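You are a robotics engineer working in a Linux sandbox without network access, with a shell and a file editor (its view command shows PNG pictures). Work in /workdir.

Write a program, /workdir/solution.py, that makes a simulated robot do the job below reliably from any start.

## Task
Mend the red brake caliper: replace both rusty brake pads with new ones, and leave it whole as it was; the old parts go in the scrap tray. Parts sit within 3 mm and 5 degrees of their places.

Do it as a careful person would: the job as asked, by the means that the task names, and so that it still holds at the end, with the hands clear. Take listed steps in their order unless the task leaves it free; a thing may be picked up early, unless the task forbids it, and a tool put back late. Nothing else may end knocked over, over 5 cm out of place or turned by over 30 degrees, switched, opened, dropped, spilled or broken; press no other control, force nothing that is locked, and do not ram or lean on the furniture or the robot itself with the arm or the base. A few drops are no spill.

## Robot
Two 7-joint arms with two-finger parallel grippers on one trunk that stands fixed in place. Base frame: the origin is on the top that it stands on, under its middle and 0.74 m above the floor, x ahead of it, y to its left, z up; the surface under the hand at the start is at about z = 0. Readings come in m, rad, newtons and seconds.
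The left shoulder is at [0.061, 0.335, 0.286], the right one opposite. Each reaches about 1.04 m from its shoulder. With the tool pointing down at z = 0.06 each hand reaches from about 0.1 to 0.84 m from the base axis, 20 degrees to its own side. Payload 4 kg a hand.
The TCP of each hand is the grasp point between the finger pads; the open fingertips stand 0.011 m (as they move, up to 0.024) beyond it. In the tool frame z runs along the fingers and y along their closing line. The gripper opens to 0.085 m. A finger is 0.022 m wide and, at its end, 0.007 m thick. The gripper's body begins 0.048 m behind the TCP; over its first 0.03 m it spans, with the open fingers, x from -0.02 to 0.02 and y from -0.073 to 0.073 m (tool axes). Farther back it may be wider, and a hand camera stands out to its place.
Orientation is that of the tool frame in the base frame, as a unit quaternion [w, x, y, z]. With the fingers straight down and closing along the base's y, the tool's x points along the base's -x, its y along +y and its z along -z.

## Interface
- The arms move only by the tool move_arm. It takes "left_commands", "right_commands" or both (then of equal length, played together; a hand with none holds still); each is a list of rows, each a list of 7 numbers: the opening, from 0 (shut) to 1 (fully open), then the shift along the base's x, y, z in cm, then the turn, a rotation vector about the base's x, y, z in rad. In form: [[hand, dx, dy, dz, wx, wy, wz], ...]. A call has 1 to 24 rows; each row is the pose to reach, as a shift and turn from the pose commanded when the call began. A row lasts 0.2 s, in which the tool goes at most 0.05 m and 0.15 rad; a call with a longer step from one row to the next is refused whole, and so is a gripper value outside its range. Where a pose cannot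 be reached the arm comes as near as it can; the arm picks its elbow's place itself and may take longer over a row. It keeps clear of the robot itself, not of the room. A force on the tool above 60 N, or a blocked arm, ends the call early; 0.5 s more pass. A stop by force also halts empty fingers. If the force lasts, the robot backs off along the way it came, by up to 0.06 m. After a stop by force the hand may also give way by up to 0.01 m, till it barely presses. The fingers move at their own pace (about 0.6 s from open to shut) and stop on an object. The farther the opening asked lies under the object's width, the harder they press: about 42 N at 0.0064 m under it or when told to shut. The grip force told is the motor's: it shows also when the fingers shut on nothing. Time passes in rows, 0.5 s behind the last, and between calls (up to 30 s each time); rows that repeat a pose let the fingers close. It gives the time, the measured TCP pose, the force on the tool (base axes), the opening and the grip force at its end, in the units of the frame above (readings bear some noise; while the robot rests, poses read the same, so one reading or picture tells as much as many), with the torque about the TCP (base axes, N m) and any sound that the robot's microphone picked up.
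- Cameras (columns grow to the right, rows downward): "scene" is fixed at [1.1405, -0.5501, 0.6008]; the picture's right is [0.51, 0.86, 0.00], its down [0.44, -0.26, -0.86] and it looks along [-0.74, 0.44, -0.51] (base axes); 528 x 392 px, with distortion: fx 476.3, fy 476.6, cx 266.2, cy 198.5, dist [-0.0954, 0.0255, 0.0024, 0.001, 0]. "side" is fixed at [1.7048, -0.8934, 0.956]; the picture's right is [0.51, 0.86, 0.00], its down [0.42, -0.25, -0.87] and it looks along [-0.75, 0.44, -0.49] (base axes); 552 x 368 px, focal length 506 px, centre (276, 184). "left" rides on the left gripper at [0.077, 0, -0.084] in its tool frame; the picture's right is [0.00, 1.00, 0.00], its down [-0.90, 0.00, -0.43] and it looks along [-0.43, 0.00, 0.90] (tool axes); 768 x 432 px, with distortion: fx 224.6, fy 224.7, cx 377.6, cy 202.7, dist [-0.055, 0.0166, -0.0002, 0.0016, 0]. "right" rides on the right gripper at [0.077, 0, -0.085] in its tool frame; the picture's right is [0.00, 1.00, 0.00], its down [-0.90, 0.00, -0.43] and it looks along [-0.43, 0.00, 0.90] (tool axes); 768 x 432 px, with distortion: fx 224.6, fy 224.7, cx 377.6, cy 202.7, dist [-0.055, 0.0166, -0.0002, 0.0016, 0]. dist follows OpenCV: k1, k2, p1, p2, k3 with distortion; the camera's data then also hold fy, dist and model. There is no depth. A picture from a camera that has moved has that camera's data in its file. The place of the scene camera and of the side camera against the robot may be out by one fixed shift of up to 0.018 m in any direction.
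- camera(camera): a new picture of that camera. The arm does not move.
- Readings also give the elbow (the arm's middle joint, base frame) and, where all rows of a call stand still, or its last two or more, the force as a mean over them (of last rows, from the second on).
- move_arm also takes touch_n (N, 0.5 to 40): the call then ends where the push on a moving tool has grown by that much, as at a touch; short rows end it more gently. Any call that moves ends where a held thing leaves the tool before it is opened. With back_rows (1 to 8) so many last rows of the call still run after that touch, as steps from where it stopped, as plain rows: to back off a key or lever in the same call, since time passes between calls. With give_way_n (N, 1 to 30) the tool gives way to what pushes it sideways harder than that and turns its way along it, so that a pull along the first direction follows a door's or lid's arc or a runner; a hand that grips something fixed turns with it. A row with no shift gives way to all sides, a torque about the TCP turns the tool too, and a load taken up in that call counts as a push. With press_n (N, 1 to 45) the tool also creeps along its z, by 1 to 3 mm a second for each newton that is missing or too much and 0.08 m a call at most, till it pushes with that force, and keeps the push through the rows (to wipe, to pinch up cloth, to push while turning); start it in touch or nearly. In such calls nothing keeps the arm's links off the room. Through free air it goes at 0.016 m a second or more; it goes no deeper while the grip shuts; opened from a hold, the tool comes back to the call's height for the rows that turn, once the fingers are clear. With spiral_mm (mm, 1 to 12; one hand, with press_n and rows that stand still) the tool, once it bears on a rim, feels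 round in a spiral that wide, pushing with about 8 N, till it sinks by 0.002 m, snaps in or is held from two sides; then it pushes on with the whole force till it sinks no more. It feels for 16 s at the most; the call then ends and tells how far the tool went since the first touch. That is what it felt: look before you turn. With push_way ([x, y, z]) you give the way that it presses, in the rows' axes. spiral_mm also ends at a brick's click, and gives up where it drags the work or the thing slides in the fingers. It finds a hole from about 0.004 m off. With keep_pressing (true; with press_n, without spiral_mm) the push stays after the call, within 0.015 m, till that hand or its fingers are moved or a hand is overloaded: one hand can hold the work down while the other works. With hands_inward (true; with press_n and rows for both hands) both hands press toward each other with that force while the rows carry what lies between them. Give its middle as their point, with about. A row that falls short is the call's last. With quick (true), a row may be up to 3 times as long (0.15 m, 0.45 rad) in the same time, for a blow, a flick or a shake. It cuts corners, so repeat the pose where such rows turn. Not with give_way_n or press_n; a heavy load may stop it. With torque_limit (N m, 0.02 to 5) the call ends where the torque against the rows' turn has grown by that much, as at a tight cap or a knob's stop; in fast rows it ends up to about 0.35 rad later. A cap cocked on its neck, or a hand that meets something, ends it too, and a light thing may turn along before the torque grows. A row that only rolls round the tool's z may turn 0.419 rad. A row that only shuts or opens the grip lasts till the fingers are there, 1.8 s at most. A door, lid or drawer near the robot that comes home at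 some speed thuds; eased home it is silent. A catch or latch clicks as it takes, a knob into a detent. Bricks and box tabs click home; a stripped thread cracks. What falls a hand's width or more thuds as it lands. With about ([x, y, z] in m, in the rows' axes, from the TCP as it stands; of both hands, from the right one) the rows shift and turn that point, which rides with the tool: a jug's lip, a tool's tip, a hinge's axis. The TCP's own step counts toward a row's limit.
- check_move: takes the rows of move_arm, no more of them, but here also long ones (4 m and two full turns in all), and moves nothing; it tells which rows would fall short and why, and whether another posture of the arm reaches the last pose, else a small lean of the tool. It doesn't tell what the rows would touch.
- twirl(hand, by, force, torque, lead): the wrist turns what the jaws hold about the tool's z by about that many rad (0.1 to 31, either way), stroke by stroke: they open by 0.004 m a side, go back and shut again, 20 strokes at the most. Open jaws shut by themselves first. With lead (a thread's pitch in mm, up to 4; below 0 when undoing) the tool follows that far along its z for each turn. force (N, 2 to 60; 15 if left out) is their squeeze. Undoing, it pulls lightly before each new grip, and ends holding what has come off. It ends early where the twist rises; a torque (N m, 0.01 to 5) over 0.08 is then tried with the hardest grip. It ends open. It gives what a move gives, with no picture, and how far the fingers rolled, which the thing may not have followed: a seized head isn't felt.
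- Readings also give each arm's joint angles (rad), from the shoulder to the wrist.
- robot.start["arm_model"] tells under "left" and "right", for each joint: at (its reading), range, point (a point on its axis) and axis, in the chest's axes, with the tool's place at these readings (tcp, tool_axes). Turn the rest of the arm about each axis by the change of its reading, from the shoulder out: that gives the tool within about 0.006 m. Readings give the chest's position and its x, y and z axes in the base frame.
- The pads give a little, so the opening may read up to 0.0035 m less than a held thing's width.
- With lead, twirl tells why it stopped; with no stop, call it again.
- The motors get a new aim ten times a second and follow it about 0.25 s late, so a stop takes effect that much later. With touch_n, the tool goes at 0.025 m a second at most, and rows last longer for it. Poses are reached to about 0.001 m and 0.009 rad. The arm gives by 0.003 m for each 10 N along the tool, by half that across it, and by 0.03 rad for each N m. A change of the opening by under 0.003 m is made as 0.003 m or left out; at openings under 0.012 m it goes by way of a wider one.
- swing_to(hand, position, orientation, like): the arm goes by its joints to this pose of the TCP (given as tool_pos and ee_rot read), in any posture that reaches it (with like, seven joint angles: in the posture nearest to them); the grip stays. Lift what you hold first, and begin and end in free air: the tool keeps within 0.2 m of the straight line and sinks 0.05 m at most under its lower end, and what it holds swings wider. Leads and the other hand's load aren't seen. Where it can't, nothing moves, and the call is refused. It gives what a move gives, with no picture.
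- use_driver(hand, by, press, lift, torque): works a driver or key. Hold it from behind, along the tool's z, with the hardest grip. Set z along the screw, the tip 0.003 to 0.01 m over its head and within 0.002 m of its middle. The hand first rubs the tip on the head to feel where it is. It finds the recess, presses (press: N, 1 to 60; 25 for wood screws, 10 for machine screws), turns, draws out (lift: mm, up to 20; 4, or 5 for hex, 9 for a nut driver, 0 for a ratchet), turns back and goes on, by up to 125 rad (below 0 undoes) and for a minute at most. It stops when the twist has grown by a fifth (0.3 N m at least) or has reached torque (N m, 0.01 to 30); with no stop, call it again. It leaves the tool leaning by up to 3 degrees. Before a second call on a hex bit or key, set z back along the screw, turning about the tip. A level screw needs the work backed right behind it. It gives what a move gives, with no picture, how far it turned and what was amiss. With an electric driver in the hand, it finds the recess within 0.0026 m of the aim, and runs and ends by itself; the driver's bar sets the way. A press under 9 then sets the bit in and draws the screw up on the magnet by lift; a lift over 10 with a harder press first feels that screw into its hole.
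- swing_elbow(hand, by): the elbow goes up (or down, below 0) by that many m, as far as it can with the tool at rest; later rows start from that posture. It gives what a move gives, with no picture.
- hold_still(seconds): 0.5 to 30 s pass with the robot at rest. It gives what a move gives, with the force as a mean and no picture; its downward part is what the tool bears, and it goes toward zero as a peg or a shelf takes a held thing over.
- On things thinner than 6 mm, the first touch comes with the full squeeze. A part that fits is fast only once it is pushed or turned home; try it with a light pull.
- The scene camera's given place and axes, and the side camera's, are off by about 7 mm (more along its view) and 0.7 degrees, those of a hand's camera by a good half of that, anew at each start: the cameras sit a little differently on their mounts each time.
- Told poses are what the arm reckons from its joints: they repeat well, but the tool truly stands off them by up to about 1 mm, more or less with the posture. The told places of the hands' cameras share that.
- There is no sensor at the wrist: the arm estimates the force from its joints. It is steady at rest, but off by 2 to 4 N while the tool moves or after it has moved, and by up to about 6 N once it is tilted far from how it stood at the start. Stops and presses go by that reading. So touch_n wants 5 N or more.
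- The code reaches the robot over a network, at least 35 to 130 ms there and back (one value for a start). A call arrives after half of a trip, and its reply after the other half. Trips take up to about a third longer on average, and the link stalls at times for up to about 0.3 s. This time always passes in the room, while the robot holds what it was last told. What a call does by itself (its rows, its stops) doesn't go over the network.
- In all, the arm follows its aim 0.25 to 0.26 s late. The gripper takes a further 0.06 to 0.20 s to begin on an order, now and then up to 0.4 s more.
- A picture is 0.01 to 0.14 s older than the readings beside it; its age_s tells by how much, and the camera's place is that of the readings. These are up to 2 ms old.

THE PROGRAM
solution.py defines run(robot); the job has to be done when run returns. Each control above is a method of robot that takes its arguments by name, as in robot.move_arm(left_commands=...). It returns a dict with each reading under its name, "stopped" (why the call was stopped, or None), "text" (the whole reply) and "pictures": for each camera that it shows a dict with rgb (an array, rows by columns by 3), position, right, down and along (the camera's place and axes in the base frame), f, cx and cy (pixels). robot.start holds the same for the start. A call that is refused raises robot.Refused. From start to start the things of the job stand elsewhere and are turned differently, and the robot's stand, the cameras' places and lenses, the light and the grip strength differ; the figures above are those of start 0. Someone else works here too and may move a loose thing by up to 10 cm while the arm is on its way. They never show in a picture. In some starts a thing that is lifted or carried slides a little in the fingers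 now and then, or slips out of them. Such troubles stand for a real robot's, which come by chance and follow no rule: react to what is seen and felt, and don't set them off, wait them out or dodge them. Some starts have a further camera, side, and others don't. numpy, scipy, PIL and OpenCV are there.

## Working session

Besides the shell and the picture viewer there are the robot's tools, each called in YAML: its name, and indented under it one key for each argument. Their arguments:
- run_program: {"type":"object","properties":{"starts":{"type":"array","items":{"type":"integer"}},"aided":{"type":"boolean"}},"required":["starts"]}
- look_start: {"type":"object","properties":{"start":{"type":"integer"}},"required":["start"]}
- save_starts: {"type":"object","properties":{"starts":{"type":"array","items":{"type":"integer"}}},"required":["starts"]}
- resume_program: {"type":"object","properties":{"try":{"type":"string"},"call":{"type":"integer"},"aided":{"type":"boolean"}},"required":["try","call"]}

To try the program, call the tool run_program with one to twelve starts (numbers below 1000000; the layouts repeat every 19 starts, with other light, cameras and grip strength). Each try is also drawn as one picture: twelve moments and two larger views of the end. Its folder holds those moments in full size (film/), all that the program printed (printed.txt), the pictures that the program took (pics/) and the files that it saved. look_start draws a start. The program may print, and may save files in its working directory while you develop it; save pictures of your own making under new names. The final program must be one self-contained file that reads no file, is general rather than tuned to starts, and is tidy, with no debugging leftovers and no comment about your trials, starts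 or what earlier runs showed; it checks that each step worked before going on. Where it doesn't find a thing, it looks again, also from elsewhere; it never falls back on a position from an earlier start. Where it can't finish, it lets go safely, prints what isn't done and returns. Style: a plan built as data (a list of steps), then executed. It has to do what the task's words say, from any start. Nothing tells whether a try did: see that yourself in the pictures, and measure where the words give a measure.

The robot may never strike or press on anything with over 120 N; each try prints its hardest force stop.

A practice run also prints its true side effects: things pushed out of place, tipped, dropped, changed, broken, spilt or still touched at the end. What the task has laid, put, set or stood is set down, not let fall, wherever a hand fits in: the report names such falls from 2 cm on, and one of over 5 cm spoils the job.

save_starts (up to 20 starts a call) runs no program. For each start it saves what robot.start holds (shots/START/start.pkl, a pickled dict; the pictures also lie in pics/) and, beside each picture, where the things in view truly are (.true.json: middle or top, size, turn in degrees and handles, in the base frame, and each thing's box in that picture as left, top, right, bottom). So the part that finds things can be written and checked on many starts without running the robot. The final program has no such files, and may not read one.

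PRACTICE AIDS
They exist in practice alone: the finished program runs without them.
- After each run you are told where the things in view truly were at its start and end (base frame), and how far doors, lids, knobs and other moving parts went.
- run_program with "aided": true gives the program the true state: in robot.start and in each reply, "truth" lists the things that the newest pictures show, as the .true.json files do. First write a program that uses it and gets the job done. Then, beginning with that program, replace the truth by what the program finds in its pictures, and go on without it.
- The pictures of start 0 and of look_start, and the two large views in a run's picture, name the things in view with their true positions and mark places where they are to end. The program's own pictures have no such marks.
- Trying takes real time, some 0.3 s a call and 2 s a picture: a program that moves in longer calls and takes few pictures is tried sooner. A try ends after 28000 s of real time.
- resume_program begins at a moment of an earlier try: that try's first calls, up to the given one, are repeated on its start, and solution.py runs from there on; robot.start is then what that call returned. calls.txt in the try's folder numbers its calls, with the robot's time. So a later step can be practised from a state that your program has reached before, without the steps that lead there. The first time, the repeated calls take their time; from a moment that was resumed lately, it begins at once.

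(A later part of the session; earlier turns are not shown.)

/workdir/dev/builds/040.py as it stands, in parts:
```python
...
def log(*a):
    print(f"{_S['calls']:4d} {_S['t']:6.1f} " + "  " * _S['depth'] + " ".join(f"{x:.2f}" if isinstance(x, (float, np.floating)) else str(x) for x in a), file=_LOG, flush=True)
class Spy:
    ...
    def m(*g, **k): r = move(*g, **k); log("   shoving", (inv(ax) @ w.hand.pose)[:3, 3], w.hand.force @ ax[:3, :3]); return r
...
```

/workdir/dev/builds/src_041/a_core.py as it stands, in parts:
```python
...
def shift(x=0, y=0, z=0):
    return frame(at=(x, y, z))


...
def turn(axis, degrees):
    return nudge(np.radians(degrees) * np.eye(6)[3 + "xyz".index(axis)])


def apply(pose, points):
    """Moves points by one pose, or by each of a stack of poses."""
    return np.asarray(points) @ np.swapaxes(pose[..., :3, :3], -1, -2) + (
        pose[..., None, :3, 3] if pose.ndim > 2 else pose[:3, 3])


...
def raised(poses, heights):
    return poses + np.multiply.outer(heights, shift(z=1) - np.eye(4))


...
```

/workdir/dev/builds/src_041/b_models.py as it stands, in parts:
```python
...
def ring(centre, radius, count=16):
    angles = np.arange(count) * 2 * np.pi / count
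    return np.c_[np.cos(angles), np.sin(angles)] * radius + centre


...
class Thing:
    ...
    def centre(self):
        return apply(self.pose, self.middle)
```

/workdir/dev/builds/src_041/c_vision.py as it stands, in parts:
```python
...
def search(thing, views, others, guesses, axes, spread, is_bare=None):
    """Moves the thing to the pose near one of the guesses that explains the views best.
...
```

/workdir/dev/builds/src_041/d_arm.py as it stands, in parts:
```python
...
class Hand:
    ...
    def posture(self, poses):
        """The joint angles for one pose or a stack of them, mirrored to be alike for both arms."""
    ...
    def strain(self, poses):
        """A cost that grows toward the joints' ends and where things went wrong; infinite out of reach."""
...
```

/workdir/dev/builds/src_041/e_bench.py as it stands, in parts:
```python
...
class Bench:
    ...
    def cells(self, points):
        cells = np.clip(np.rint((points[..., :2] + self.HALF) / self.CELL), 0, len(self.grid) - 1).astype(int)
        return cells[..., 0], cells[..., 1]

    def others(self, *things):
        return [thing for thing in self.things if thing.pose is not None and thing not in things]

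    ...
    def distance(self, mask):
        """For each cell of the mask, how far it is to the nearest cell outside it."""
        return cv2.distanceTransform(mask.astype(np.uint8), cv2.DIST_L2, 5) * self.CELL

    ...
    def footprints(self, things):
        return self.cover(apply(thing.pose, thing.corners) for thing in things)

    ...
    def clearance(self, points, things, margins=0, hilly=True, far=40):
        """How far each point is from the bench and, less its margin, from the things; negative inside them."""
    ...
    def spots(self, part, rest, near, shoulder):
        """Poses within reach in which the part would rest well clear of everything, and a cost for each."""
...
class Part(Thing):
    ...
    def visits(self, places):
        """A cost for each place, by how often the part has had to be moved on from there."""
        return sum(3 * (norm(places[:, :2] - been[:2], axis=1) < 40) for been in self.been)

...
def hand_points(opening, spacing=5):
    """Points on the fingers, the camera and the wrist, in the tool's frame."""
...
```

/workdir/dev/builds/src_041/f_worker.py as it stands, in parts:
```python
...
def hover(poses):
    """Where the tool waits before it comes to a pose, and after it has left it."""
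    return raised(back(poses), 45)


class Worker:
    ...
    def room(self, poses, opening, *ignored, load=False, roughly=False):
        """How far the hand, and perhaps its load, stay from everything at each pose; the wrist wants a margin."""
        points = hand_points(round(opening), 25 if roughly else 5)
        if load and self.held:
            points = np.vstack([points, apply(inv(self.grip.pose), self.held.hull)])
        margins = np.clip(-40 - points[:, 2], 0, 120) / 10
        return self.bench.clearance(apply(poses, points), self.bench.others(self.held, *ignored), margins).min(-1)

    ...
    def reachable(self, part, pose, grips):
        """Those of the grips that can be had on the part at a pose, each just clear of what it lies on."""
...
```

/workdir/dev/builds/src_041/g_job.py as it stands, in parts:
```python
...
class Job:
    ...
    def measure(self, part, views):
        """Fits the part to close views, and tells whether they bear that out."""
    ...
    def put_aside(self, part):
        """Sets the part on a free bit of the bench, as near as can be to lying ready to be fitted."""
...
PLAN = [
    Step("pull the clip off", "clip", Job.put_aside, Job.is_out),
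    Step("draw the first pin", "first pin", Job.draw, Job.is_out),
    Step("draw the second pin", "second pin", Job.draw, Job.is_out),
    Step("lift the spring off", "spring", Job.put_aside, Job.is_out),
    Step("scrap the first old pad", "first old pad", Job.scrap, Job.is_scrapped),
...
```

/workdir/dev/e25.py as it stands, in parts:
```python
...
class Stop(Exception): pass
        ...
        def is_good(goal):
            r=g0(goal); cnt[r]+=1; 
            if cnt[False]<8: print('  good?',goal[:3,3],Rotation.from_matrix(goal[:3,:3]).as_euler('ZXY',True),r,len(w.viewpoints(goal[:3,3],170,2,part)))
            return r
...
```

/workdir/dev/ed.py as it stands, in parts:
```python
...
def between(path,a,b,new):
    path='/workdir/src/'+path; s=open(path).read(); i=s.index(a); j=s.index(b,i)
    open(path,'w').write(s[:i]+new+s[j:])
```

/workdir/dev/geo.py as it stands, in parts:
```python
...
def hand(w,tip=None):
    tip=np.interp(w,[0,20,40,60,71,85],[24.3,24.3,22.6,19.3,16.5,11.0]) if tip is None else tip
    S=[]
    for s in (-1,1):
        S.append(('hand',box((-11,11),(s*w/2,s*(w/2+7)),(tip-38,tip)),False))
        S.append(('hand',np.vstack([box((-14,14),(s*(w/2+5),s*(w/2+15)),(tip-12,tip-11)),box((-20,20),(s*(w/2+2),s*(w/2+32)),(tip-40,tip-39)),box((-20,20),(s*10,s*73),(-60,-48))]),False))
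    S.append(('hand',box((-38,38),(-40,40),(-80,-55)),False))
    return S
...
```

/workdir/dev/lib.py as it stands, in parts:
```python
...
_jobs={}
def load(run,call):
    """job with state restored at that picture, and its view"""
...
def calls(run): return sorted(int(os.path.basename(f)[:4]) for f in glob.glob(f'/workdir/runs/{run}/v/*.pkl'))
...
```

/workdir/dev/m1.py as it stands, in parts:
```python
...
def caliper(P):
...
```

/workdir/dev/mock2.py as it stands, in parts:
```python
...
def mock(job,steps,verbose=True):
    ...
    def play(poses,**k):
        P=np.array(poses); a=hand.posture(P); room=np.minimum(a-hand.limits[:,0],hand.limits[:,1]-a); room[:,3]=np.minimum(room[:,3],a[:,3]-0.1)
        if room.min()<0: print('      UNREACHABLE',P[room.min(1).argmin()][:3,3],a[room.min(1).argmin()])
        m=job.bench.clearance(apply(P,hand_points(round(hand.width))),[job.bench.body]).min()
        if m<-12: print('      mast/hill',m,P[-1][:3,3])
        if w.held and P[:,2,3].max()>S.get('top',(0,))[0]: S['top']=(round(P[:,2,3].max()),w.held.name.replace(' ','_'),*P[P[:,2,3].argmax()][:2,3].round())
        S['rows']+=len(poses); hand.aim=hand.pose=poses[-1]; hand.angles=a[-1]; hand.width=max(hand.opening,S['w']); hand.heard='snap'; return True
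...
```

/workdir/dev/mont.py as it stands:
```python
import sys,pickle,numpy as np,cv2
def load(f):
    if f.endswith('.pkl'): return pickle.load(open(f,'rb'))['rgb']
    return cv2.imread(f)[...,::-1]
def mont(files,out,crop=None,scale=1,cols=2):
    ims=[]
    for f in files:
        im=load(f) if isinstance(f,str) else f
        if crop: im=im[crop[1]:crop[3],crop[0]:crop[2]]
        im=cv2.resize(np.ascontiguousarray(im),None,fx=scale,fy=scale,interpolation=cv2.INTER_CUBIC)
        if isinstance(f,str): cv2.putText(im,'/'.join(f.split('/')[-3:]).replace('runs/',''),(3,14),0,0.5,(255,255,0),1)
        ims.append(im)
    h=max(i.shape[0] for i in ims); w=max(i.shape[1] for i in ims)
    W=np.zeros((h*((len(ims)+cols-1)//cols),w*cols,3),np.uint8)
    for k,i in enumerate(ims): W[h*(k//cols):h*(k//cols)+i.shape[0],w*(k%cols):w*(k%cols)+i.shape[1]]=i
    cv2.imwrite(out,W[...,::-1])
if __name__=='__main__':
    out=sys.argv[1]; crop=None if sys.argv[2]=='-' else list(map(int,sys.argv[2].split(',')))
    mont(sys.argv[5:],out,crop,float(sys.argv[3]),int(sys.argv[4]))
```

```bash
cd /workdir && sed -n 80,200p dev/hooks.py; cat dev/lib.py
```

```text
    tool = r[1] @ r[0].pose
    log("choose grip", r[0].pose[:3, 3], r[0].pose[:3, 2] * 10, 'w', r[0].width, 'cost', r[0].cost, 'goal', r[1][:3, 3], 'tool z', tool[:3, 2] * 10, 'q', w.hand.posture(tool))
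trace(Job, 'perform', before=_step)
trace(Job, 'calibrate', lambda j, r, *a: log("calibrate", r, show(j.caliper), gap(np.eye(4), j.worker.lens) * [1, 1, 1, 57, 57, 57]))
trace(Job, 'measure', lambda j, r, p, v: log("measure", p.name, r, show(p)))
trace(Job, 'recover', before=lambda j: log("recover"))
trace(Job, 'find', before=lambda j, p, n: log("find", p.name))
trace(Worker, 'choose', _choice)
trace(Worker, 'pair', lambda w, r, p, *a: len(a) == 5 and _choice(w, r, p))
trace(Job, 'drag', before=lambda j, p: log('drag', p.name))
trace(Worker, 'grasp', lambda w, r, p, g: log("grasped", p.name, w.hand.pose[:3, 3], 'w', w.hand.width, 'q', w.hand.angles))
trace(Worker, 'release', before=lambda w: log("release", w.held.name, show(w.held).split(' err')[0], w.hand.force))
trace(Worker, 'twist', lambda w, r, ax, d, *a: log("twist", d, '->', r, w.hand.force))
trace(Worker, 'shove', lambda w, r, ax, d: log("shove", d, (inv(ax) @ w.hand.pose)[:3, 3], w.hand.force))
trace(Job, 'judge', lambda j, r, *a: log("  judge", r[0]))
_feel = Worker.feel
def feel(w, *g, **k):
    r = _feel(w, *g, **k)
    if not r and w.held and w.held.seat is not None and norm(w.held.pose[:3, 3] - w.held.seat[:3, 3]) < 120: log("felt", w.held.name, (inv(w.held.seat) @ w.held.pose)[:3, 3], k.get('force'))
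    return r
Worker.feel = feel
_shove = Worker.shove
def shove(w, ax, d):
    move = w.hand.move
    def m(*g, **k): r = move(*g, **k); log("   shoving", (inv(ax) @ w.hand.pose)[:3, 3], w.hand.force @ ax[:3, :3]); return r
    w.hand.move = m
    try: _shove(w, ax, d)
    finally: del w.hand.move
Worker.shove = shove
for _n in ('start', 'fit', 'take', 'put_aside', 'scrap', 'draw', 'insert'):
    for _k, _s in enumerate(PLAN):
        if _s.act is getattr(Job, _n): PLAN[_k] = _s._replace(act=lambda j, p, _n=_n: getattr(j, _n)(p))
    trace(Job, _n)
trace(Worker, 'go'); trace(Worker, 'viewpoints'); trace(Job, 'spot')
import sys
_LINES = set()
def _line(code, n):
    if code.co_filename.endswith('solution.py'): _LINES.add(n)
    return sys.monitoring.DISABLE
try:
    sys.monitoring.use_tool_id(3, 'cov'); sys.monitoring.register_callback(3, sys.monitoring.events.LINE, _line); sys.monitoring.set_events(3, sys.monitoring.events.LINE)
except Exception as e: log('no coverage', e)
_play, _lift = Hand.play, Worker.lift
def lift(w):
    r = _S['rng']; _S['drop'] = None
    if r.random() < DROPS and _S.get('drops', 0) < 6 and w.held.name != _S.get('dropped'):
        _S['drop'] = r.uniform(15, 68) if r.random() < 0.5 else r.uniform(75, 220); _S['from'] = w.hand.pose[:3, 3]; _S['what'] = w.held
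    _S['slide'] = (r.uniform(20, 200), r.uniform(3, 9), w.held, w.hand.pose[:3, 3]) if r.random() < SLIDES and w.held.name != _S.get('slid') else None
    return _lift(w)
def play(hand, poses, **o):
    w = _S['job'] and _S['job'].worker
    sl = _S.get('slide')
    if sl and w.held is not sl[2]: _S['slide'] = None
    elif sl and norm(poses[-1][:3, 3] - sl[3]) > sl[0]:
        y = hand.pose[:3, 1]; up = (np.array([0, 0, 1.]) - y * y[2]) * sl[1] * (0.4 if 'pin' in w.held.name else 1); _S['slide'] = None; _S['slid'] = w.held.name
        w.grip = w.grip._replace(pose=w.grip.pose @ inv(hand.pose) @ shift(*-up) @ hand.pose); log('INJECTED SLIDE', w.held.name, up)
    if w and w.hand is hand and w.held and _S.get('drop') is not None and w.held is _S['what']:
        far = [k for k, p in enumerate(poses) if norm(p[:3, 3] - _S['from']) > _S['drop']]
        if far:
            if not _play(hand, poses[:far[0] + 1], **o): return False
            _S['drop'] = None; _S['drops'] = _S.get('drops', 0) + 1; _S['dropped'] = w.held.name; log('INJECTED DROP', w.held.name, hand.pose[:3, 3])
            hand.opening = min(w.grip.width + 10, 85); _play(hand, [hand.aim] * 5); hand.opening = 0; _play(hand, [hand.aim])
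            hand.stopped = 'injected'; hand.text += ' left the tool'; return False
    if not (w and w.held): _S['drop'] = None
    return _play(hand, poses, **o)
Hand.play, Worker.lift = play, lift
_init, _survey, _run = Job.__init__, Job.survey, run
def _new_init(self, robot): _init(self, robot); _S['job'] = self
Job.__init__ = _new_init
def run(robot):
    global PLAN
    start = robot.start
    if RESUME[0]:
        d = pickle.load(open(f"/workdir/{RESUME[0]}/step{RESUME[1]}.pkl", 'rb')); start = pickle.load(open(f"/workdir/{RESUME[0]}/start.pkl", 'rb'))
        if len(RESUME) > 2 and RESUME[2]: d = pickle.load(open(f"/workdir/{RESUME[0]}/v/{RESUME[2]:04d}.pkl", 'rb'))['state']
        _S['calls'] = d['calls']; Job.survey = lambda job: restore(job, d); done = PLAN[:RESUME[1]]
        _perform = Job.perform; Job.perform = lambda job, step: None if step in done and not _S.get('on') else (_S.update(on=1), _perform(job, step))
    pickle.dump({k: v for k, v in start.items()}, open('start.pkl', 'wb'))
    _S['rng'] = np.random.default_rng(int(start['pictures']['scene']['rgb'].astype(int).sum()) + SEED)
    if UNTIL is not None: PLAN = PLAN[:UNTIL]
    try: _run(Spy(robot, start))
    except Exception: log(traceback.format_exc()); print(traceback.format_exc()[-900:])
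    pickle.dump(_LINES, open('lines.pkl', 'wb'))
    log("end cpu", time.process_time(), 'pics', _S['pics'])
import pickle,glob,json,time,sys,os
for _f in sorted(glob.glob('/workdir/src/*.py')): exec(compile(open(_f).read(),_f,'exec'))
np.set_printoptions(precision=2,suppress=True,linewidth=170)
exec(open('/workdir/dev/mont.py').read().split('if __name__')[0])
class H_: pass
def V(f,lens=None,wood=None):
    p=pickle.load(open(f,'rb')); h=H_(); h.pose=frame(p['tR'],1e3*np.array(p['tp'])); h.width=p['width']*1e3
    v=View(p,h); v.truth=p['truth']['things'] if isinstance(p['truth'],dict) else p['truth']; v.tool=h.pose; v.name=f
    if lens is not None: v.pose=v.pose@lens
    v.white=v.wood() if wood is None else wood; v.tones=v.tones-v.white
    return v
def true_caliper(s):
    s%=19
    return shift(530,135)@turn('z',180) if s in (6,8,9,12,16,18) else shift(165,-70)@turn('z',-90) if s in (1,15) else shift(470,-135)
def seated(C,new=False):
    P=lambda:pad_shape('blue',15) if new else pad_shape('rust',8)
    return [Thing('pad',P(),C@shift(-26,0,40)),Thing('pad',P(),C@shift(26,0,40)@turn('z',180)),Thing('spring',spring_shape(),C@shift(z=84)),
      Thing('pin',pin_shape(),C@shift(2,-27.5,96)),Thing('pin',pin_shape(),C@shift(2,27.5,96)),Thing('clip',clip_shape(),C@shift(-41,0,106))]
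def draw(v,things,others=(),crop=None,scale=2,around=None,half=60):
    if around is not None:
        u=np.clip(v.project(around)[0],half,v.size-half).astype(int); crop=(u[0]-half,u[1]-half,u[0]+half,u[1]+half)
    crop=crop or (0,0,*v.size)
    im=cv2.resize(np.clip(v.rgb[crop[1]:crop[3],crop[0]:crop[2]],0,255).astype(np.uint8),None,fx=scale,fy=scale,interpolation=cv2.INTER_CUBIC)
    for t in things:
        for u in v.outline(t,[o for o in [*things,*others] if o is not t])[1]: cv2.circle(im,tuple(np.round(((u-crop[:2]+0.5)*scale-0.5)*4).astype(int).tolist()),2,(0,255,0),-1,shift=2)
    return im
def err(A,B): return gap(B,A)*[1,1,1,57.3,57.3,57.3]

class FakeRobot:
    Refused=Exception
    def __init__(s,start): s.start=start
_NAMES = {'clip': 'pin clip', 'spring': 'cross spring', 'pin': 'pad pin', 'old pad': 'rusty brake pad', 'new pad': 'new brake pad', 'scrap tray': 'scrap tray'}
_jobs={}
def load(run,call):
    """job with state restored at that picture, and its view"""
    p=pickle.load(open(f'/workdir/runs/{run}/v/{call:04d}.pkl','rb')); d=p['state']
    if p['rgb'].ndim==1: p['rgb']=cv2.imdecode(p['rgb'],1)
    if run not in _jobs:
        if len(_jobs)>2: _jobs.clear()
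        _jobs[run]=Job(FakeRobot(pickle.load(open([f for f in (f'/workdir/runs/{run}/start.pkl','/workdir/runs/028_start141/start.pkl') if os.path.exists(f)][0],'rb'))))
    job=_jobs[run]
    for t in job.bench.things: t.pose,t.seat=d['poses'].get(t.name,(t.pose,None))
    b=job.bench; b.wood=np.unpackbits(d['maps'][0]).reshape(b.free.shape)>0; b.bare=b.widen(b.wood,[t for t in (job.caliper,job.rack,job.tray) if t.pose is not None]); b.learn([])
    hand=[h for h in job.hands if h.side==d['side']][0]; w=job.worker=Worker(hand,b)
    w.lens,w.wood,hand.aim,hand.opening,w.held,w.grip=d['lens'],d['wood'],d['aim'],d['opening'],job.parts.get(d['held']),d['grip'] and Grip(*d['grip'])
    hand.pose,hand.width,hand.angles=d['pose'],d['width'],d['angles']; hand.text=''
    hand.picture=lambda:p
    v=w.picture(); v.truth=p['truth']; v.call=call
    return job,v
def calls(run): return sorted(int(os.path.basename(f)[:4]) for f in glob.glob(f'/workdir/runs/{run}/v/*.pkl'))
def true(v,part):
    name=[x for k,x in _NAMES.items() if part.name.endswith(k)][0]
    ts=[t for t in v.truth if t['name']==name]
    return min(ts,key=lambda t:norm(1e3*np.array(t['centre'])-part.centre)) if ts else None
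```

```bash
cd /workdir && cat > dev/e40.py <<'E'
exec(open('/workdir/dev/lib.py').read())
np.set_printoptions(precision=2,suppress=True,linewidth=190)
run='042_start1002'; cs=[c for c in calls(run) if 345<c<=358]; print(cs)
vs=[load(run,c)[1] for c in cs]; job=load(run,cs[0])[0]; w=job.worker; w.held=None; p=job.parts['first new pad']; hand=w.hand
print(job.measure(p,vs),p.centre); print(hand.limits.T, hand.links)
for g in p.grips:
    t=p.pose@g.pose
    if g.width==76 and t[2,2]<-0.6:
        t=raised(t,9)
        print(t[:3,2],t[:3,0],hand.posture(t),hand.strain(t),hand.strain(hover(t)),w.room(t[None],85,p),w.room(hover(t)[None],85,p))
b=job.bench
im=np.dstack([b.bare*120+b.free*60,b.wood*200,np.minimum(b.hills,255)]).astype(np.uint8); im[b.footprints(b.others())]//=2
cv2.imwrite('/tmp/m.png',cv2.resize(im[160:400,100:320][::-1,::-1],None,fx=3,fy=3,interpolation=cv2.INTER_NEAREST))
E
python3 dev/e40.py
```

```text
[350, 353, 355, 358]
True [ 120.9  -161.31    7.57]
[[-3.05 -2.2  -3.05  0.03 -3.05 -2.04 -3.05]
 [ 3.05  2.2   3.05  2.53  3.05  2.04  3.05]] [420.96 314.43 309.5 ]
[ 0.71 -0.02 -0.71] [-0.71  0.02 -0.71] [ 2.32  0.94  0.    2.53 -1.11  0.6   0.41] inf inf [-4.6] [1.]
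[ 0.71 -0.02 -0.71] [ 0.71 -0.02  0.71] [ 2.32  0.94  0.    2.53 -1.11  0.6  -2.73] inf inf [1.35] [1.]
[ 0.42 -0.01 -0.91] [-0.91  0.03 -0.42] [ 1.98  0.73  0.    2.71  1.33 -0.41 -2.41] inf inf [-3.57] [-1.2]
[ 0.42 -0.01 -0.91] [ 0.91 -0.03  0.42] [ 1.98  0.73  0.    2.71  1.33 -0.41  0.73] inf inf [-3.64] [-1.27]
[-0.  0. -1.] [-1.    0.03  0.  ] [ 1.23  0.57  0.    2.73 -0.   -0.15 -1.88] inf inf [3.46] [3.46]
[-0.  0. -1.] [ 1.   -0.03 -0.  ] [ 1.23  0.57  0.    2.73 -0.   -0.15  1.26] inf inf [3.71] [3.71]
[-0.42  0.01 -0.91] [-0.91  0.03  0.42] [0.71 0.68 0.   2.5  0.78 0.41 3.09] inf 1.2461572608196003 [4.8] [21.18]
[-0.42  0.01 -0.91] [ 0.91 -0.03 -0.42] [ 0.71  0.68  0.    2.5   0.78  0.41 -0.05] inf 0.5699818987073203 [-4.76] [21.18]
[-0.71  0.02 -0.71] [-0.71  0.02  0.71] [0.52 0.89 0.   2.25 0.55 0.78 3.14] inf inf [-5.72] [28.]
[-0.71  0.02 -0.71] [ 0.71 -0.02 -0.71] [ 0.52  0.89  0.    2.25  0.55  0.78 -0.  ] 0.0 0.0 [-13.09] [-1.16]
```

View /tmp/m.png

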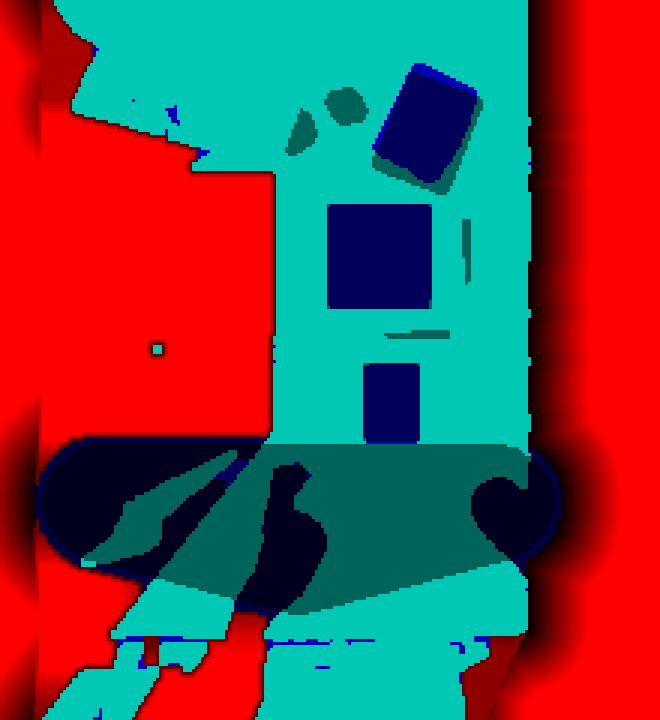

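```bash
cd /workdir && cat > dev/slips.py <<'E'
import glob,re,os,collections
import numpy as np
C=collections.Counter(); N=0; out=[]
for f in sorted(glob.glob('runs/0[234]*/log.txt')):
    r=f.split('/')[1]
    if int(r[:3])<26: continue
    L=open(f).read().split('\n')
    if not any('pull the clip off' in l for l in L): continue
    N+=1; inj=-99; step=''
    lay=int(r.split('start')[1])%19; lay='B' if lay in (6,8,9,12,16,18) else 'C' if lay in (1,15) else 'A'
    for i,l in enumerate(L):
        if '=====' in l: step=l.split('===== ')[1].split(' cpu')[0]
        if 'INJECTED DROP' in l: inj=int(l.split()[0])
        if 'slipped out' in l and 'MISHAP' in l:
            real=int(l.split()[0])-inj>6
            m=next((x for x in L[i:] if ' measure ' in x and 'True' in x),'')
            pos=re.search(r'True \[([^\]]*)\]',m); pos=np.round([float(x) for x in pos.group(1).split()]).astype(int).tolist() if pos else None
            key=re.sub('first |second ','',step); C[key,real]+=1
            if pos and pos[2]<30: out.append((lay,key,'R' if real else 'i',pos))
print(N,sorted(C.items()))
D=collections.defaultdict(list)
for lay,key,real,pos in out: D[lay,key].append(real+str(tuple(pos[:2])).replace(' ',''))
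for k in sorted(D): print(k,' '.join(D[k]))
E
python3 dev/slips.py
```

```text
82 [(('draw the pin', False), 11), (('draw the pin', True), 30), (('fit the new pad', False), 19), (('fit the new pad', True), 9), (('lift the spring off', False), 8), (('pull the clip off', False), 7), (('pull the clip off', True), 1), (('push the pin home', False), 11), (('push the pin home', True), 10), (('put the spring back', False), 9), (('put the spring back', True), 2), (('scrap the old pad', False), 21), (('scrap the old pad', True), 1), (('snap the clip on', False), 7), (('snap the clip on', True), 7)]
('A', 'draw the pin') i(625,-260) i(626,-52) i(602,-88) i(458,48) i(573,-116)
('A', 'fit the new pad') i(608,-155) i(333,-153) R(376,-83) i(223,-46) i(333,-114) R(213,-169) R(242,-259) R(121,-161)
('A', 'lift the spring off') i(739,-267) i(563,-73) i(325,-48) i(373,-46)
('A', 'pull the clip off') i(593,-217)
('A', 'push the pin home') i(481,-254) R(636,-102) i(680,-119) i(338,-199) i(600,-20) i(409,-215)
('A', 'put the spring back') i(744,-261) i(647,-69) i(261,-77) i(620,-100) i(454,-278) R(286,-23) R(459,-282)
('A', 'scrap the old pad') i(618,18) i(683,-277)
('A', 'snap the clip on') i(736,-65) R(941,-223) i(944,-224) R(742,-9) i(635,-265) i(761,-24) R(640,-36) i(658,-254) i(801,-32)
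('B', 'draw the pin') i(650,116) i(441,158) R(390,140) i(642,19)
('B', 'fit the new pad') i(618,267) R(332,96) i(733,86) i(643,162) i(539,29) i(680,127)
('B', 'lift the spring off') i(400,228)
('B', 'pull the clip off') i(877,10) i(420,210)
('B', 'push the pin home') i(384,95) i(698,163) R(393,137) i(377,120) i(512,241) i(379,61)
('B', 'put the spring back') i(258,110) i(297,76) i(284,82)
('B', 'scrap the old pad') i(347,212) i(383,245)
('B', 'snap the clip on') R(640,152) R(688,266) R(603,267)
('C', 'draw the pin') i(246,-372)
('C', 'fit the new pad') R(98,65) i(407,-453)
('C', 'pull the clip off') i(289,-157)
('C', 'push the pin home') i(164,-540) R(88,-104)
('C', 'scrap the old pad') i(233,-226) i(237,-290)
```

```bash
cd /workdir && cat > dev/mc.py <<'E'
# mc.py from to [v]: a part lands at a random place near its way; does the planner get it home (ideal physics)?
import sys,io,contextlib,os
os.environ['OMP_NUM_THREADS']=os.environ['OPENBLAS_NUM_THREADS']='1'
_argv=sys.argv[1:]; sys.argv=sys.argv[:1]
exec(open('/workdir/dev/mock2.py').read())
cv2.setNumThreads(1)
RUNS=[os.path.basename(r) for r in sorted(glob.glob('/workdir/runs/04[02]_*')) if os.path.exists(r+'/step11.pkl')]+['042_start1002']
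def case(n):
    rng=np.random.default_rng(n)
    while True:
        run=RUNS[rng.integers(len(RUNS))]; k=rng.choice([4,6,6,7,7,8,9,10,11,11])
        if os.path.exists(f'/workdir/runs/{run}/step{k}.pkl'): break
    d=pickle.load(open(f'/workdir/runs/{run}/step{k}.pkl','rb')); _jobs.clear(); job,v=load(run,[c for c in calls(run) if c>d['calls']][0])
    step=PLAN[k]; p=job.parts[step.part]; a=p.centre; b=job.tray.centre if k==4 else job.caliper.centre
    for _ in range(1000):
        at=a+(b-a)*max(0,rng.uniform(-0.6,1))+rng.normal(size=3)*70
        lie=p.rests[rng.integers(isinstance(p,Pad),len(p.rests))]
        pose=shift(*at[:2])@turn('z',rng.uniform(0,360))@lie
        if job.bench.clearance(apply(raised(pose,0.5),p.hull),job.bench.others(p)).min()>0: break
    p.pose=pose
    return run,job,step,p
ns=[int(x) for x in _argv[0].split(',')] if ',' in _argv[0] or not _argv[1:] or _argv[1]=='v' else range(int(_argv[0]),int(_argv[1]))
for n in ns if __name__=='__main__' else ():
    run,job,step,p=case(n); at=p.centre; drags=[]; d0=job.drag
    def drag(part): drags.append(part.centre[:2].round().astype(int).tolist()); d0(part)
    job.drag=drag; out=io.StringIO(); t=time.time(); lay=int(run.split('start')[1])%19; lay='B' if lay in (6,8,9,12,16,18) else 'C' if lay in (1,15) else 'A'
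    with contextlib.redirect_stdout(out): mock(job,[step])
    o=out.getvalue()
    print(n,'FAIL' if 'GIVE UP' in o else 'ok',lay,run[9:],p.name.replace('first ','').replace('second ','').replace(' ','_'),at[:2].round().astype(int),'acts',o.count('   grip'),'drags',len(drags),'unr',o.count('UNREACH'),'hill',o.count('mast/hill'),'views',o.count('views'),'t %.0f'%(time.time()-t),str(drags[1:7]).replace(' ','') if len(drags)>2 else '',flush=True)
    if 'v' in _argv: print('\n'.join(l for l in o.split('\n') if 'none' not in l))
E
mkdir -p dev/mc; (timeout 560 python3 dev/mc.py 0 150 > dev/mc/a0.txt 2>&1 &) ; timeout 560 python3 dev/mc.py 150 300 > dev/mc/a1.txt 2>&1; cat dev/mc/a?.txt | wc -l; cat dev/mc/a?.txt | grep -v "ok.*drags [01] unr 0 hill 0 views 0" | cut -c1-170
```

```text
75
4 ok A 1005 clip [749 -15] acts 3 drags 1 unr 1 hill 0 views 0 t 36 
8 ok A 1005 new_pad [327 -59] acts 3 drags 0 unr 0 hill 1 views 0 t 5 
10 ok B 1006 clip [624 319] acts 2 drags 0 unr 1 hill 0 views 0 t 27 
12 ok A 1001 new_pad [ 324 -278] acts 9 drags 6 unr 0 hill 0 views 0 t 95 [[292,-310],[249,-322],[249,-277],[249,-322],[292,-334]]
13 ok C 1008 clip [ 296 -184] acts 5 drags 3 unr 0 hill 1 views 0 t 9 [[318,-223],[307,-179]]
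20 ok C 1008 new_pad [267  62] acts 3 drags 1 unr 0 hill 1 views 0 t 5 
24 ok A 216 new_pad [270 -16] acts 3 drags 0 unr 1 hill 0 views 0 t 3 
26 ok C 1008 new_pad [226 312] acts 4 drags 1 unr 1 hill 0 views 0 t 4 
28 ok C 1003 clip [ 329 -224] acts 2 drags 0 unr 1 hill 0 views 0 t 3 
33 ok C 1008 new_pad [279 148] acts 3 drags 0 unr 0 hill 1 views 0 t 4 
35 ok B 206 new_pad [929 126] acts 8 drags 5 unr 0 hill 0 views 0 t 27 [[929,171],[929,216],[897,248],[874,287]]
38 ok A 212 new_pad [ 238 -303] acts 4 drags 2 unr 0 hill 0 views 0 t 4 
39 ok A 209 spring [135 -52] acts 3 drags 0 unr 0 hill 1 views 0 t 35 
41 ok C 1003 clip [ 311 -128] acts 2 drags 0 unr 1 hill 0 views 0 t 3 
44 ok B 1004 new_pad [889 218] acts 20 drags 17 unr 0 hill 0 views 0 t 19 [[921,186],[921,141],[921,96],[909,53],[870,30],[831,8]]
150 ok C 229 old_pad [ 247 -212] acts 5 drags 4 unr 0 hill 1 views 0 t 12 [[290,-200],[247,-212],[290,-200]]
156 ok A 1002 new_pad [  99 -128] acts 13 drags 11 unr 0 hill 0 views 3 t 14 [[56,-140],[12,-151],[-31,-163],[-70,-185],[-27,-174],[-70,-185]]
157 ok A 201 new_pad [392  -7] acts 9 drags 6 unr 0 hill 1 views 0 t 40 [[353,15],[314,-7],[271,-19],[226,-19],[181,-19]]
163 ok C 224 clip [ 566 -455] acts 2 drags 0 unr 0 hill 1 views 0 t 2 
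165 ok A 1001 new_pad [323 -64] acts 6 drags 3 unr 0 hill 0 views 0 t 49 [[284,-41],[240,-29]]
168 ok A 216 new_pad [  91 -101] acts 17 drags 14 unr 1 hill 0 views 3 t 26 [[59,-133],[20,-156],[-24,-167],[-69,-167],[-112,-179],[-69,-167]]
175 ok A 1005 spring [ 671 -136] acts 2 drags 0 unr 1 hill 0 views 0 t 10 
```

```bash
cd /workdir && cat > dev/e41.py <<'E'
import sys
ns_=[int(x) for x in sys.argv[1:]]; sys.argv=['x','0']; __name__='x'
exec(open('/workdir/dev/mc.py').read())
np.set_printoptions(precision=2,suppress=True,linewidth=190)
for n in ns_:
    run,job,step,p=case(n); w=job.worker; hand=w.hand
    G=list(w.reachable(p,p.pose,p.grips))
    print('##',n,p.name,p.centre.round(),'z',p.pose[:3,2],'reach',norm(p.centre[:2]-hand.shoulder[:2]).round(),'grips',len(G),[(t.name,t.centre[:2].round().tolist()) for t in job.bench.others(p) if norm(t.centre-p.centre)<t.radius+70 and t.name!='robot'])
    for g in p.grips:
        t=p.pose@g.pose
        if g.width==76 and t[2,2]<-0.6 and hand.strain(raised(t,9))<np.inf:
            t=raised(t,np.arange(14)); pts=apply(t[9],hand_points(85)); c=job.bench.clearance(pts,job.bench.others(p))
            print('  ',t[9,:3,2],'room %.1f %.1f hover %.1f'%(w.room(t,85,p).max(),w.room(t,76,p).max(),w.room(hover(t[9])[None],85,p)[0]),pts[c.argmin()].round())
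E
python3 dev/e41.py 12 157 165 35 44 150 38 2>&1 | cut -c1-220
```

```text
## 12 first new pad [ 324. -278.    8.] z [-0.83  0.56  0.  ] reach 269.0 grips 1 [('first pin', [339.0, -199.0])]
   [ 0. -0. -1.] room 2.3 -0.1 hover 28.0 [ 337. -236.    9.]
   [-0.  0. -1.] room 2.2 -0.2 hover 28.0 [ 340. -238.   10.]
   [-0.35  0.24 -0.91] room 4.3 -0.5 hover 28.0 [ 345. -241.    9.]
   [-0.35  0.24 -0.91] room 4.6 0.8 hover 28.0 [ 343. -240.   11.]
   [-0.59  0.39 -0.71] room -0.7 -0.7 hover 28.0 [ 440. -326.   -5.]
## 157 first new pad [392.  -7.   8.] z [0.98 0.18 0.  ] reach 463.0 grips 0 [('caliper', [471.0, -134.0])]
   [-0.7  -0.13 -0.71] room -76.4 -55.8 hover -6.0 [391.  68.  60.]
   [-0.7  -0.13 -0.71] room -76.4 -51.3 hover -6.0 [391.  68.  60.]
   [-0.42 -0.08 -0.91] room -70.6 -55.0 hover -11.3 [390.  68.  65.]
   [-0.42 -0.08 -0.91] room -80.9 -55.0 hover -11.3 [389.  68.  55.]
   [ 0.  0. -1.] room -140.0 -43.5 hover -74.0 [361.  63.  56.]
   [-0. -0. -1.] room -140.0 -43.5 hover -74.0 [361.  63.  56.]
   [ 0.42  0.08 -0.91] room -140.1 -46.8 hover -88.2 [367.  64.  56.]
   [ 0.42  0.08 -0.91] room -139.5 -53.4 hover -88.2 [362.  63.  57.]
   [ 0.7   0.13 -0.71] room -164.7 -82.8 hover -25.2 [341.  59.  31.]
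## 165 second new pad [323. -64.   8.] z [ 1.   -0.08  0.  ] reach 374.0 grips 0 [('caliper', [470.0, -135.0]), ('rack', [229.0, -154.0])]
   [-0.7   0.06 -0.71] room -53.1 -16.8 hover -9.9 [351.   9.  43.]
   [-0.7   0.06 -0.71] room -63.7 -13.8 hover 2.9 [362.   8.  32.]
   [-0.42  0.04 -0.91] room -58.8 -24.7 hover 7.9 [364.   8.  37.]
   [-0.42  0.04 -0.91] room -58.8 -24.7 hover 9.6 [364.   8.  37.]
   [-0.  0. -1.] room -50.4 -50.5 hover 15.6 [330.   8.  46.]
   [ 0. -0. -1.] room -47.0 -50.5 hover 19.0 [339.  10.  49.]
   [ 0.42 -0.04 -0.91] room -158.8 -139.5 hover -95.2 [297.  13.  37.]
   [ 0.42 -0.04 -0.91] room -158.8 -130.7 hover -95.2 [297.  13.  37.]
   [ 0.7  -0.06 -0.71] room -171.7 -158.3 hover -113.0 [291.  14.  24.]
## 35 second new pad [929. 126.   8.] z [ 0.58 -0.82  0.  ] reach 892.0 grips 0 []
## 44 first new pad [889. 218.   8.] z [-0.75 -0.66  0.  ] reach 837.0 grips 0 [('rack', [772.0, 154.0]), ('clip', [840.0, 280.0]), ('second new pad', [804.0, 154.0])]
   [ 0.53  0.46 -0.71] room -11.4 -11.4 hover 10.1 [784. 128.   9.]
   [ 0.53  0.46 -0.71] room -5.7 -5.7 hover 22.3 [809. 174.  48.]
## 150 first old pad [ 247. -212.    4.] z [ 0.45 -0.89  0.  ] reach 221.0 grips 0 [('caliper', [165.0, -70.0]), ('scrap tray', [224.0, -354.0])]
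   [-0.32  0.63 -0.71] room -3.0 -3.0 hover 25.2 [ 326. -313.   -5.]
   [ 0.19 -0.38 -0.91] room -12.6 -12.6 hover 5.2 [ 174. -107.   52.]
   [ 0.32 -0.63 -0.71] room -16.8 -16.8 hover -8.1 [184. -72.  26.]
## 38 second new pad [ 238. -303.    8.] z [-0.43  0.9   0.  ] reach 180.0 grips 0 []
   [-0.3   0.64 -0.71] room -137.6 -137.6 hover -116.4 [ 281. -453.   33.]
```

```bash
cd /workdir && python3 dev/mc.py 12 v 2>&1 | cut -c1-200 | head -14 & python3 /workdir/dev/mc.py 4,10,24,28,41 v 2>&1 | cut -c1-200 | head -40; wait
```

```text
4 ok A 1005 clip [749 -15] acts 3 drags 1 unr 1 hill 0 views 0 t 36 
snap the clip on
   grip [-26.5   6.7  -5.3] w 0 c 1.2 z [ 0.2  0.3 -0.9] goal [717.2 -46.6   3. ] z [ 0.2  0.3 -0.9] strain 0.0 0.0s
   grip [-23.   0.   8.] w 20 c 3.1 z [ 0. -0. -1.] goal [260.  60.   3.] z [-0.  0. -1.] strain 0.0 33.8s
      UNREACHABLE [691.7 -16.8 202.4] [ 0.5  1.3  0.   0.   0.   1.9 -1.7]
   grip [-20.5   0.   24.5] w 20 c 0.1 z [-0.2  0.8 -0.5] goal [ 428.5 -135.2  106. ] z [ 0.5  0.  -0.9] strain 0.2 0.1s
cpu 36 353 clip 502.0 -2.0

10 ok B 1006 clip [624 319] acts 2 drags 0 unr 1 hill 0 views 0 t 27 
snap the clip on
   grip [-15.   0.  -8.] w 72 c 3.0 z [ 0.  0. -1.] goal [660. 300.   3.] z [-0.  0. -1.] strain 0.0 26.0s
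   grip [-18.5   0.   25.9] w 20 c 1.1 z [ 0.9 -0.  -0.3] goal [571.6 135.5 106. ] z [-0.3 -0.  -0.9] strain 0.0 0.0s
      UNREACHABLE [626.7 233.1 261.9] [-0.2  1.   0.   2.4  0.  -2.1 -0.1]
cpu 27 262 clip 627.0 233.0

24 ok A 216 new_pad [270 -16] acts 3 drags 0 unr 1 hill 0 views 0 t 3 
fit the second new pad
   grip [-3.  0. 34.] w 76 c 2.1 z [ 0.  0. -1.] goal [700.   12.5  15. ] z [ 0.  0. -1.] strain 0.0 0.4s
      UNREACHABLE [590.7  43.6 326.1] [0.6 1.1 0.  0.  0.  2.1 2.2]
   grip [-5.9  0.  38.9] w 76 c 1.5 z [ 0.   0.7 -0.7] goal [658.1 -27.2   0. ] z [ 0.2  0.7 -0.7] strain 0.0 0.3s
   grip [ 7.5 -0.  57. ] w 15 c 0.0 z [ 0.  0. -1.] goal [ 443.7 -135.3   40. ] z [-0.  0. -1.] strain 0.0 0.0s
cpu 3 326 second_new_pad 550.0 53.0

28 ok C 1003 clip [ 329 -224] acts 2 drags 0 unr 1 hill 0 views 0 t 4 
snap the clip on
   grip [-23.   0.   8.] w 20 c 2.3 z [-0.  0. -1.] goal [ 500. -320.    3.] z [ 0. -0. -1.] strain 0.0 2.1s
   grip [-20.5   0.   24.5] w 20 c 0.9 z [-0.4  0.7 -0.5] goal [165.1 -28.7 106. ] z [ 0.  -0.5 -0.9] strain 0.3 0.0s
      UNREACHABLE [ 439.3 -170.8  357.5] [ 0.1  0.8  0.   0.9  0.5  2.2 -1.7]
cpu 4 366 clip 392.0 -118.0

41 ok C 1003 clip [ 311 -128] acts 2 drags 0 unr 1 hill 0 views 0 t 3 
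snap the clip on
   grip [-25.2   0.   16. ] w 20 c 2.4 z [ 0.2 -0.3 -0.9] goal [ 500. -320.    3.] z [-0.2  0.4 -0.9] strain 0.1 1.3s
   grip [-20.5   0.   24.5] w 20 c 0.9 z [-0.4  0.7 -0.5] goal [165.1 -28.7 106. ] z [ 0.  -0.5 -0.9] strain 0.3 0.0s
      UNREACHABLE [ 439.3 -170.8  357.5] [ 0.1  0.8  0.   0.9  0.5  2.2 -1.7]
cpu 3 366 clip 392.0 -118.0

12 ok A 1001 new_pad [ 324 -278] acts 9 drags 6 unr 0 hill 0 views 0 t 97 [[292,-310],[249,-322],[249,-277],[249,-322],[292,-334]]
fit the first new pad
   grip [40.4 -6.1 20.8] w 0 c 1.9 z [-0.3 -0.2 -0.9] goal [ 319.4 -328.4    0. ] z [-0.3 -0.2 -0.9] strain 0.0 2.2s
   grip [40.4 -9.3 17.2] w 0 c 1.9 z [-0.3  0.  -0.9] goal [ 275.9 -340.     0. ] z [-0.3  0.  -0.9] strain 0.1 1.4s
   grip [40.4 -9.3 17.2] w 0 c 2.0 z [-0.3 -0.  -0.9] goal [ 275.9 -295.     0. ] z [-0.3 -0.  -0.9] strain 0.0 0.9s
   grip [40.4 -9.3 17.2] w 0 c 1.9 z [-0.3  0.  -0.9] goal [ 275.9 -340.     0. ] z [-0.3  0.  -0.9] strain 0.1 1.1s
   grip [40.4 -9.3 17.2] w 0 c 2.0 z [-0.3 -0.  -0.9] goal [ 319.4 -351.7    0. ] z [-0.3 -0.  -0.9] strain 0.0 0.9s
   grip [40.4 -6.1 20.8] w 0 c 1.9 z [-0.3 -0.2 -0.9] goal [ 364.4 -351.7    0. ] z [-0.3 -0.2 -0.9] strain 0.0 1.2s
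   grip [16.  0. 34.] w 76 c 2.2 z [-0.  0. -1.] goal [ 792.5 -280.     0. ] z [-0.  0. -1.] strain 0.0 2.0s
   grip [19.9  0.  38.9] w 76 c 1.5 z [ 0.7 -0.  -0.7] goal [ 623.8 -193.5    0. ] z [ 0.4  0.6 -0.7] strain 0.0 0.3s
   grip [ 7.5  0.  57. ] w 15 c 0.0 z [ 0.  0. -1.] goal [ 496.1 -135.4   40. ] z [-0. -0. -1.] strain 0.0 0.0s
cpu 97 188 first_new_pad 509.0 -142.0
```

```bash
cd /workdir && python3 - <<'E'
exec(open('/workdir/dev/ed.py').read())
between('g_job.py','    def drag(self, part):','        choice = not worker.held and part.centre','''    def drag(self, part):
        """Puts the shut fingers on a loose part that they cannot get around, and draws it toward where they can."""
        worker, hand = self.worker, self.worker.hand
        steps = np.vstack([ring((0, 0), length, 24) for length in (35, 70, 110, 160, 220)])
        ways = np.array([[shift(*step * share) @ part.pose for share in np.linspace(1, 0, 7)] for step in steps])
        room = self.bench.clearance(apply(raised(ways, 3), part.hull), self.bench.others(part), far=3).min(-1)
        ends = apply(ways[:, 0], part.middle[None])[:, 0]
        brink = np.maximum(70 - self.bench.distance(self.bench.free)[self.bench.cells(ends)], 0)
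        drawbacks = part.visits(ends) + brink / 10
        havens = [k for k in np.flatnonzero((room[:, 0] > 2) & (drawbacks == 0))
                  if any(worker.reachable(part, ways[k, 0], part.grips[:60]))]
        remaining = norm(steps[:, None] - steps[havens], axis=2).min(1, initial=300)
        costs = drawbacks + remaining / 15 + norm(steps, axis=1) / 50 + room[:, -1] - room.min(1)
''')
E
(timeout 570 python3 dev/mc.py 156,168,12,13,35,150,4,26 > dev/mc/b0.txt 2>&1 &) ; timeout 570 python3 dev/mc.py 44,157,165,38,20 > dev/mc/b1.txt 2>&1; sleep 60; cat dev/mc/b?.txt | cut -c1-170
```

```text
156 ok A 1002 new_pad [  99 -128] acts 5 drags 3 unr 0 hill 0 views 0 t 69 [[149,-78],[81,-60]]
168 ok A 216 new_pad [  91 -101] acts 4 drags 1 unr 1 hill 0 views 0 t 18 
44 ok B 1004 new_pad [889 218] acts 14 drags 12 unr 0 hill 0 views 0 t 35 [[889,148],[939,198],[939,268],[999,303],[981,235],[981,165]]
157 ok A 201 new_pad [392  -7] acts 4 drags 2 unr 0 hill 0 views 0 t 11 
165 ok A 1001 new_pad [323 -64] acts 5 drags 2 unr 0 hill 0 views 0 t 17 
38 ok A 212 new_pad [ 238 -303] acts 4 drags 1 unr 0 hill 0 views 0 t 6 
20 ok C 1008 new_pad [267  62] acts 3 drags 1 unr 0 hill 1 views 0 t 5 
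```

```bash
cd /workdir && cat > dev/e42.py <<'E'
import sys
ns_=[int(x) for x in sys.argv[1:]]; sys.argv=['x','0']; __name__='x'
exec(open('/workdir/dev/mc.py').read())
np.set_printoptions(precision=2,suppress=True,linewidth=190)
for n in ns_:
    run,job,step,p=case(n); w=job.worker; hand=w.hand
    c0=w.pair
    def pair(part,grips,goals,costs=0,loosely=False,is_good=None):
        if not is_good: return c0(part,grips,goals,costs,loosely)
        S=[]
        def g(goal): r=is_good(goal); S.append((goal[:2,3].round(),r)); return r
        t=time.time(); r=c0(part,grips,goals,costs,loosely,g)
        tools=raised(goals@grips[0].pose,grips[0].rise+1); tot=costs+hand.strain(tools).max(1)+hand.strain(hover(tools[:,0])); k=np.isfinite(tot)
        print(len(grips),grips[0].width,grips[0].pose[:3,3],(p.pose@grips[0].pose)[:3,2],'goals',len(goals),'finite',np.isfinite(costs).sum(),k.sum(),'roomy',(w.room(tools[k,0],grips[0].opening,p,roughly=True)>1).sum() if k.any() else 0,'asked',len(S),bool(r),'%.1f'%(time.time()-t))
        return r
    w.pair=pair; job.drag=lambda p:print('drag'); job.take=lambda *a:sys.exit()
    job.put_aside(p)
E
python3 dev/e42.py 12; cat dev/mc/b0.txt | cut -c1-170
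```

```text
1 76 [23.34  0.   31.04] [-0.35  0.24 -0.91] goals 7858 finite 762 149 roomy 0 asked 0 False 0.1
1 76 [23.34  0.   31.04] [-0.35  0.24 -0.91] goals 7858 finite 3654 484 roomy 0 asked 0 False 0.1
1 76 [23.34  0.   31.04] [-0.35  0.24 -0.91] goals 5348 finite 2093 0 roomy 0 asked 0 False 0.0
1 76 [23.34  0.   31.04] [-0.35  0.24 -0.91] goals 5355 finite 2090 119 roomy 102 asked 96 False 6.7
1 76 [23.34  0.   31.04] [-0.35  0.24 -0.91] goals 7858 finite 3577 390 roomy 0 asked 0 False 0.1
1 76 [23.34  0.   31.04] [-0.35  0.24 -0.91] goals 5348 finite 3802 0 roomy 0 asked 0 False 0.0
1 76 [23.34  0.   31.04] [-0.35  0.24 -0.91] goals 5355 finite 3796 316 roomy 271 asked 264 False 19.7
drag
156 ok A 1002 new_pad [  99 -128] acts 5 drags 3 unr 0 hill 0 views 0 t 69 [[149,-78],[81,-60]]
168 ok A 216 new_pad [  91 -101] acts 4 drags 1 unr 1 hill 0 views 0 t 18 
```

```bash
cd /workdir && cat > dev/e43.py <<'E'
import sys
sys.argv=['x','0']; __name__='x'
exec(open('/workdir/dev/mc.py').read())
np.set_printoptions(precision=2,suppress=True,linewidth=190)
run,job,step,p=case(12); w=job.worker; hand=w.hand
g=list(w.reachable(p,p.pose,p.grips))[0]; print((p.pose@g.pose)[:3,:3].T, p.pose[:3,0])
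for rest in p.lies:
    goals,costs=job.bench.spots(p,rest,job.caliper.centre,hand.shoulder)
    tools=raised(goals@g.pose,14); s=hand.strain(tools)+hand.strain(hover(tools)); k=np.isfinite(s)
    P=np.unique(apply(goals,p.middle[None])[:,0,:2].round(),axis=0)
    print(rest[:3,0],len(goals),k.sum(),'toolz',tools[0,2,2],len(P))
    if k.any(): print(np.unique(apply(goals[k],p.middle[None])[:,0,:2].round(),axis=0)[::12].tolist())
print(P[::8].astype(int).tolist())
E
python3 dev/e43.py;  cat dev/mc/b0.txt | cut -c1-170
```

```text
[[ 0.75 -0.5  -0.42]
 [-0.56 -0.83  0.  ]
 [-0.35  0.24 -0.91]] [ 0. -0.  1.]
[1. 0. 0.] 7858 640 toolz 0.4226182617406995 446
[[-240.0, -180.0], [-220.0, -80.0], [-180.0, -220.0], [-160.0, -200.0], [-140.0, -180.0], [-100.0, -300.0], [240.0, -280.0], [280.0, -280.0], [320.0, -280.0], [420.0, -320.0], [760.0, 20.0], [800.0, -320.0], [820.0, -320.0], [820.0, 120.0], [840.0, 40.0], [860.0, -160.0], [880.0, -260.0], [880.0, -20.0], [900.0, -120.0], [920.0, -160.0], [940.0, -160.0]]
[ 0.  0. -1.] 5348 0 toolz 0.90630778703665 294
[0. 0. 1.] 5355 316 toolz -0.90630778703665 291
[[220.0, -300.0], [300.0, -300.0], [780.0, 0.0], [820.0, -20.0], [860.0, -280.0], [880.0, -160.0]]
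[[-560, 60], [-500, 60], [-460, 60], [-440, 0], [-420, -60], [-400, -100], [-380, -120], [-360, -160], [-360, 0], [-340, -20], [-320, -40], [-300, -60], [-280, -80], [-260, -120], [-240, -160], [-220, -180], [-200, -220], [-200, -60], [-180, -100], [-160, -140], [220, -260], [280, -280], [380, -300], [780, -280], [800, -20], [820, -280], [820, 80], [840, -240], [860, -320], [860, 0], [880, -260], [880, -80], [900, -300], [900, -140], [920, -280], [920, -120], [940, -200]]
156 ok A 1002 new_pad [  99 -128] acts 5 drags 3 unr 0 hill 0 views 0 t 69 [[149,-78],[81,-60]]
168 ok A 216 new_pad [  91 -101] acts 4 drags 1 unr 1 hill 0 views 0 t 18 
```

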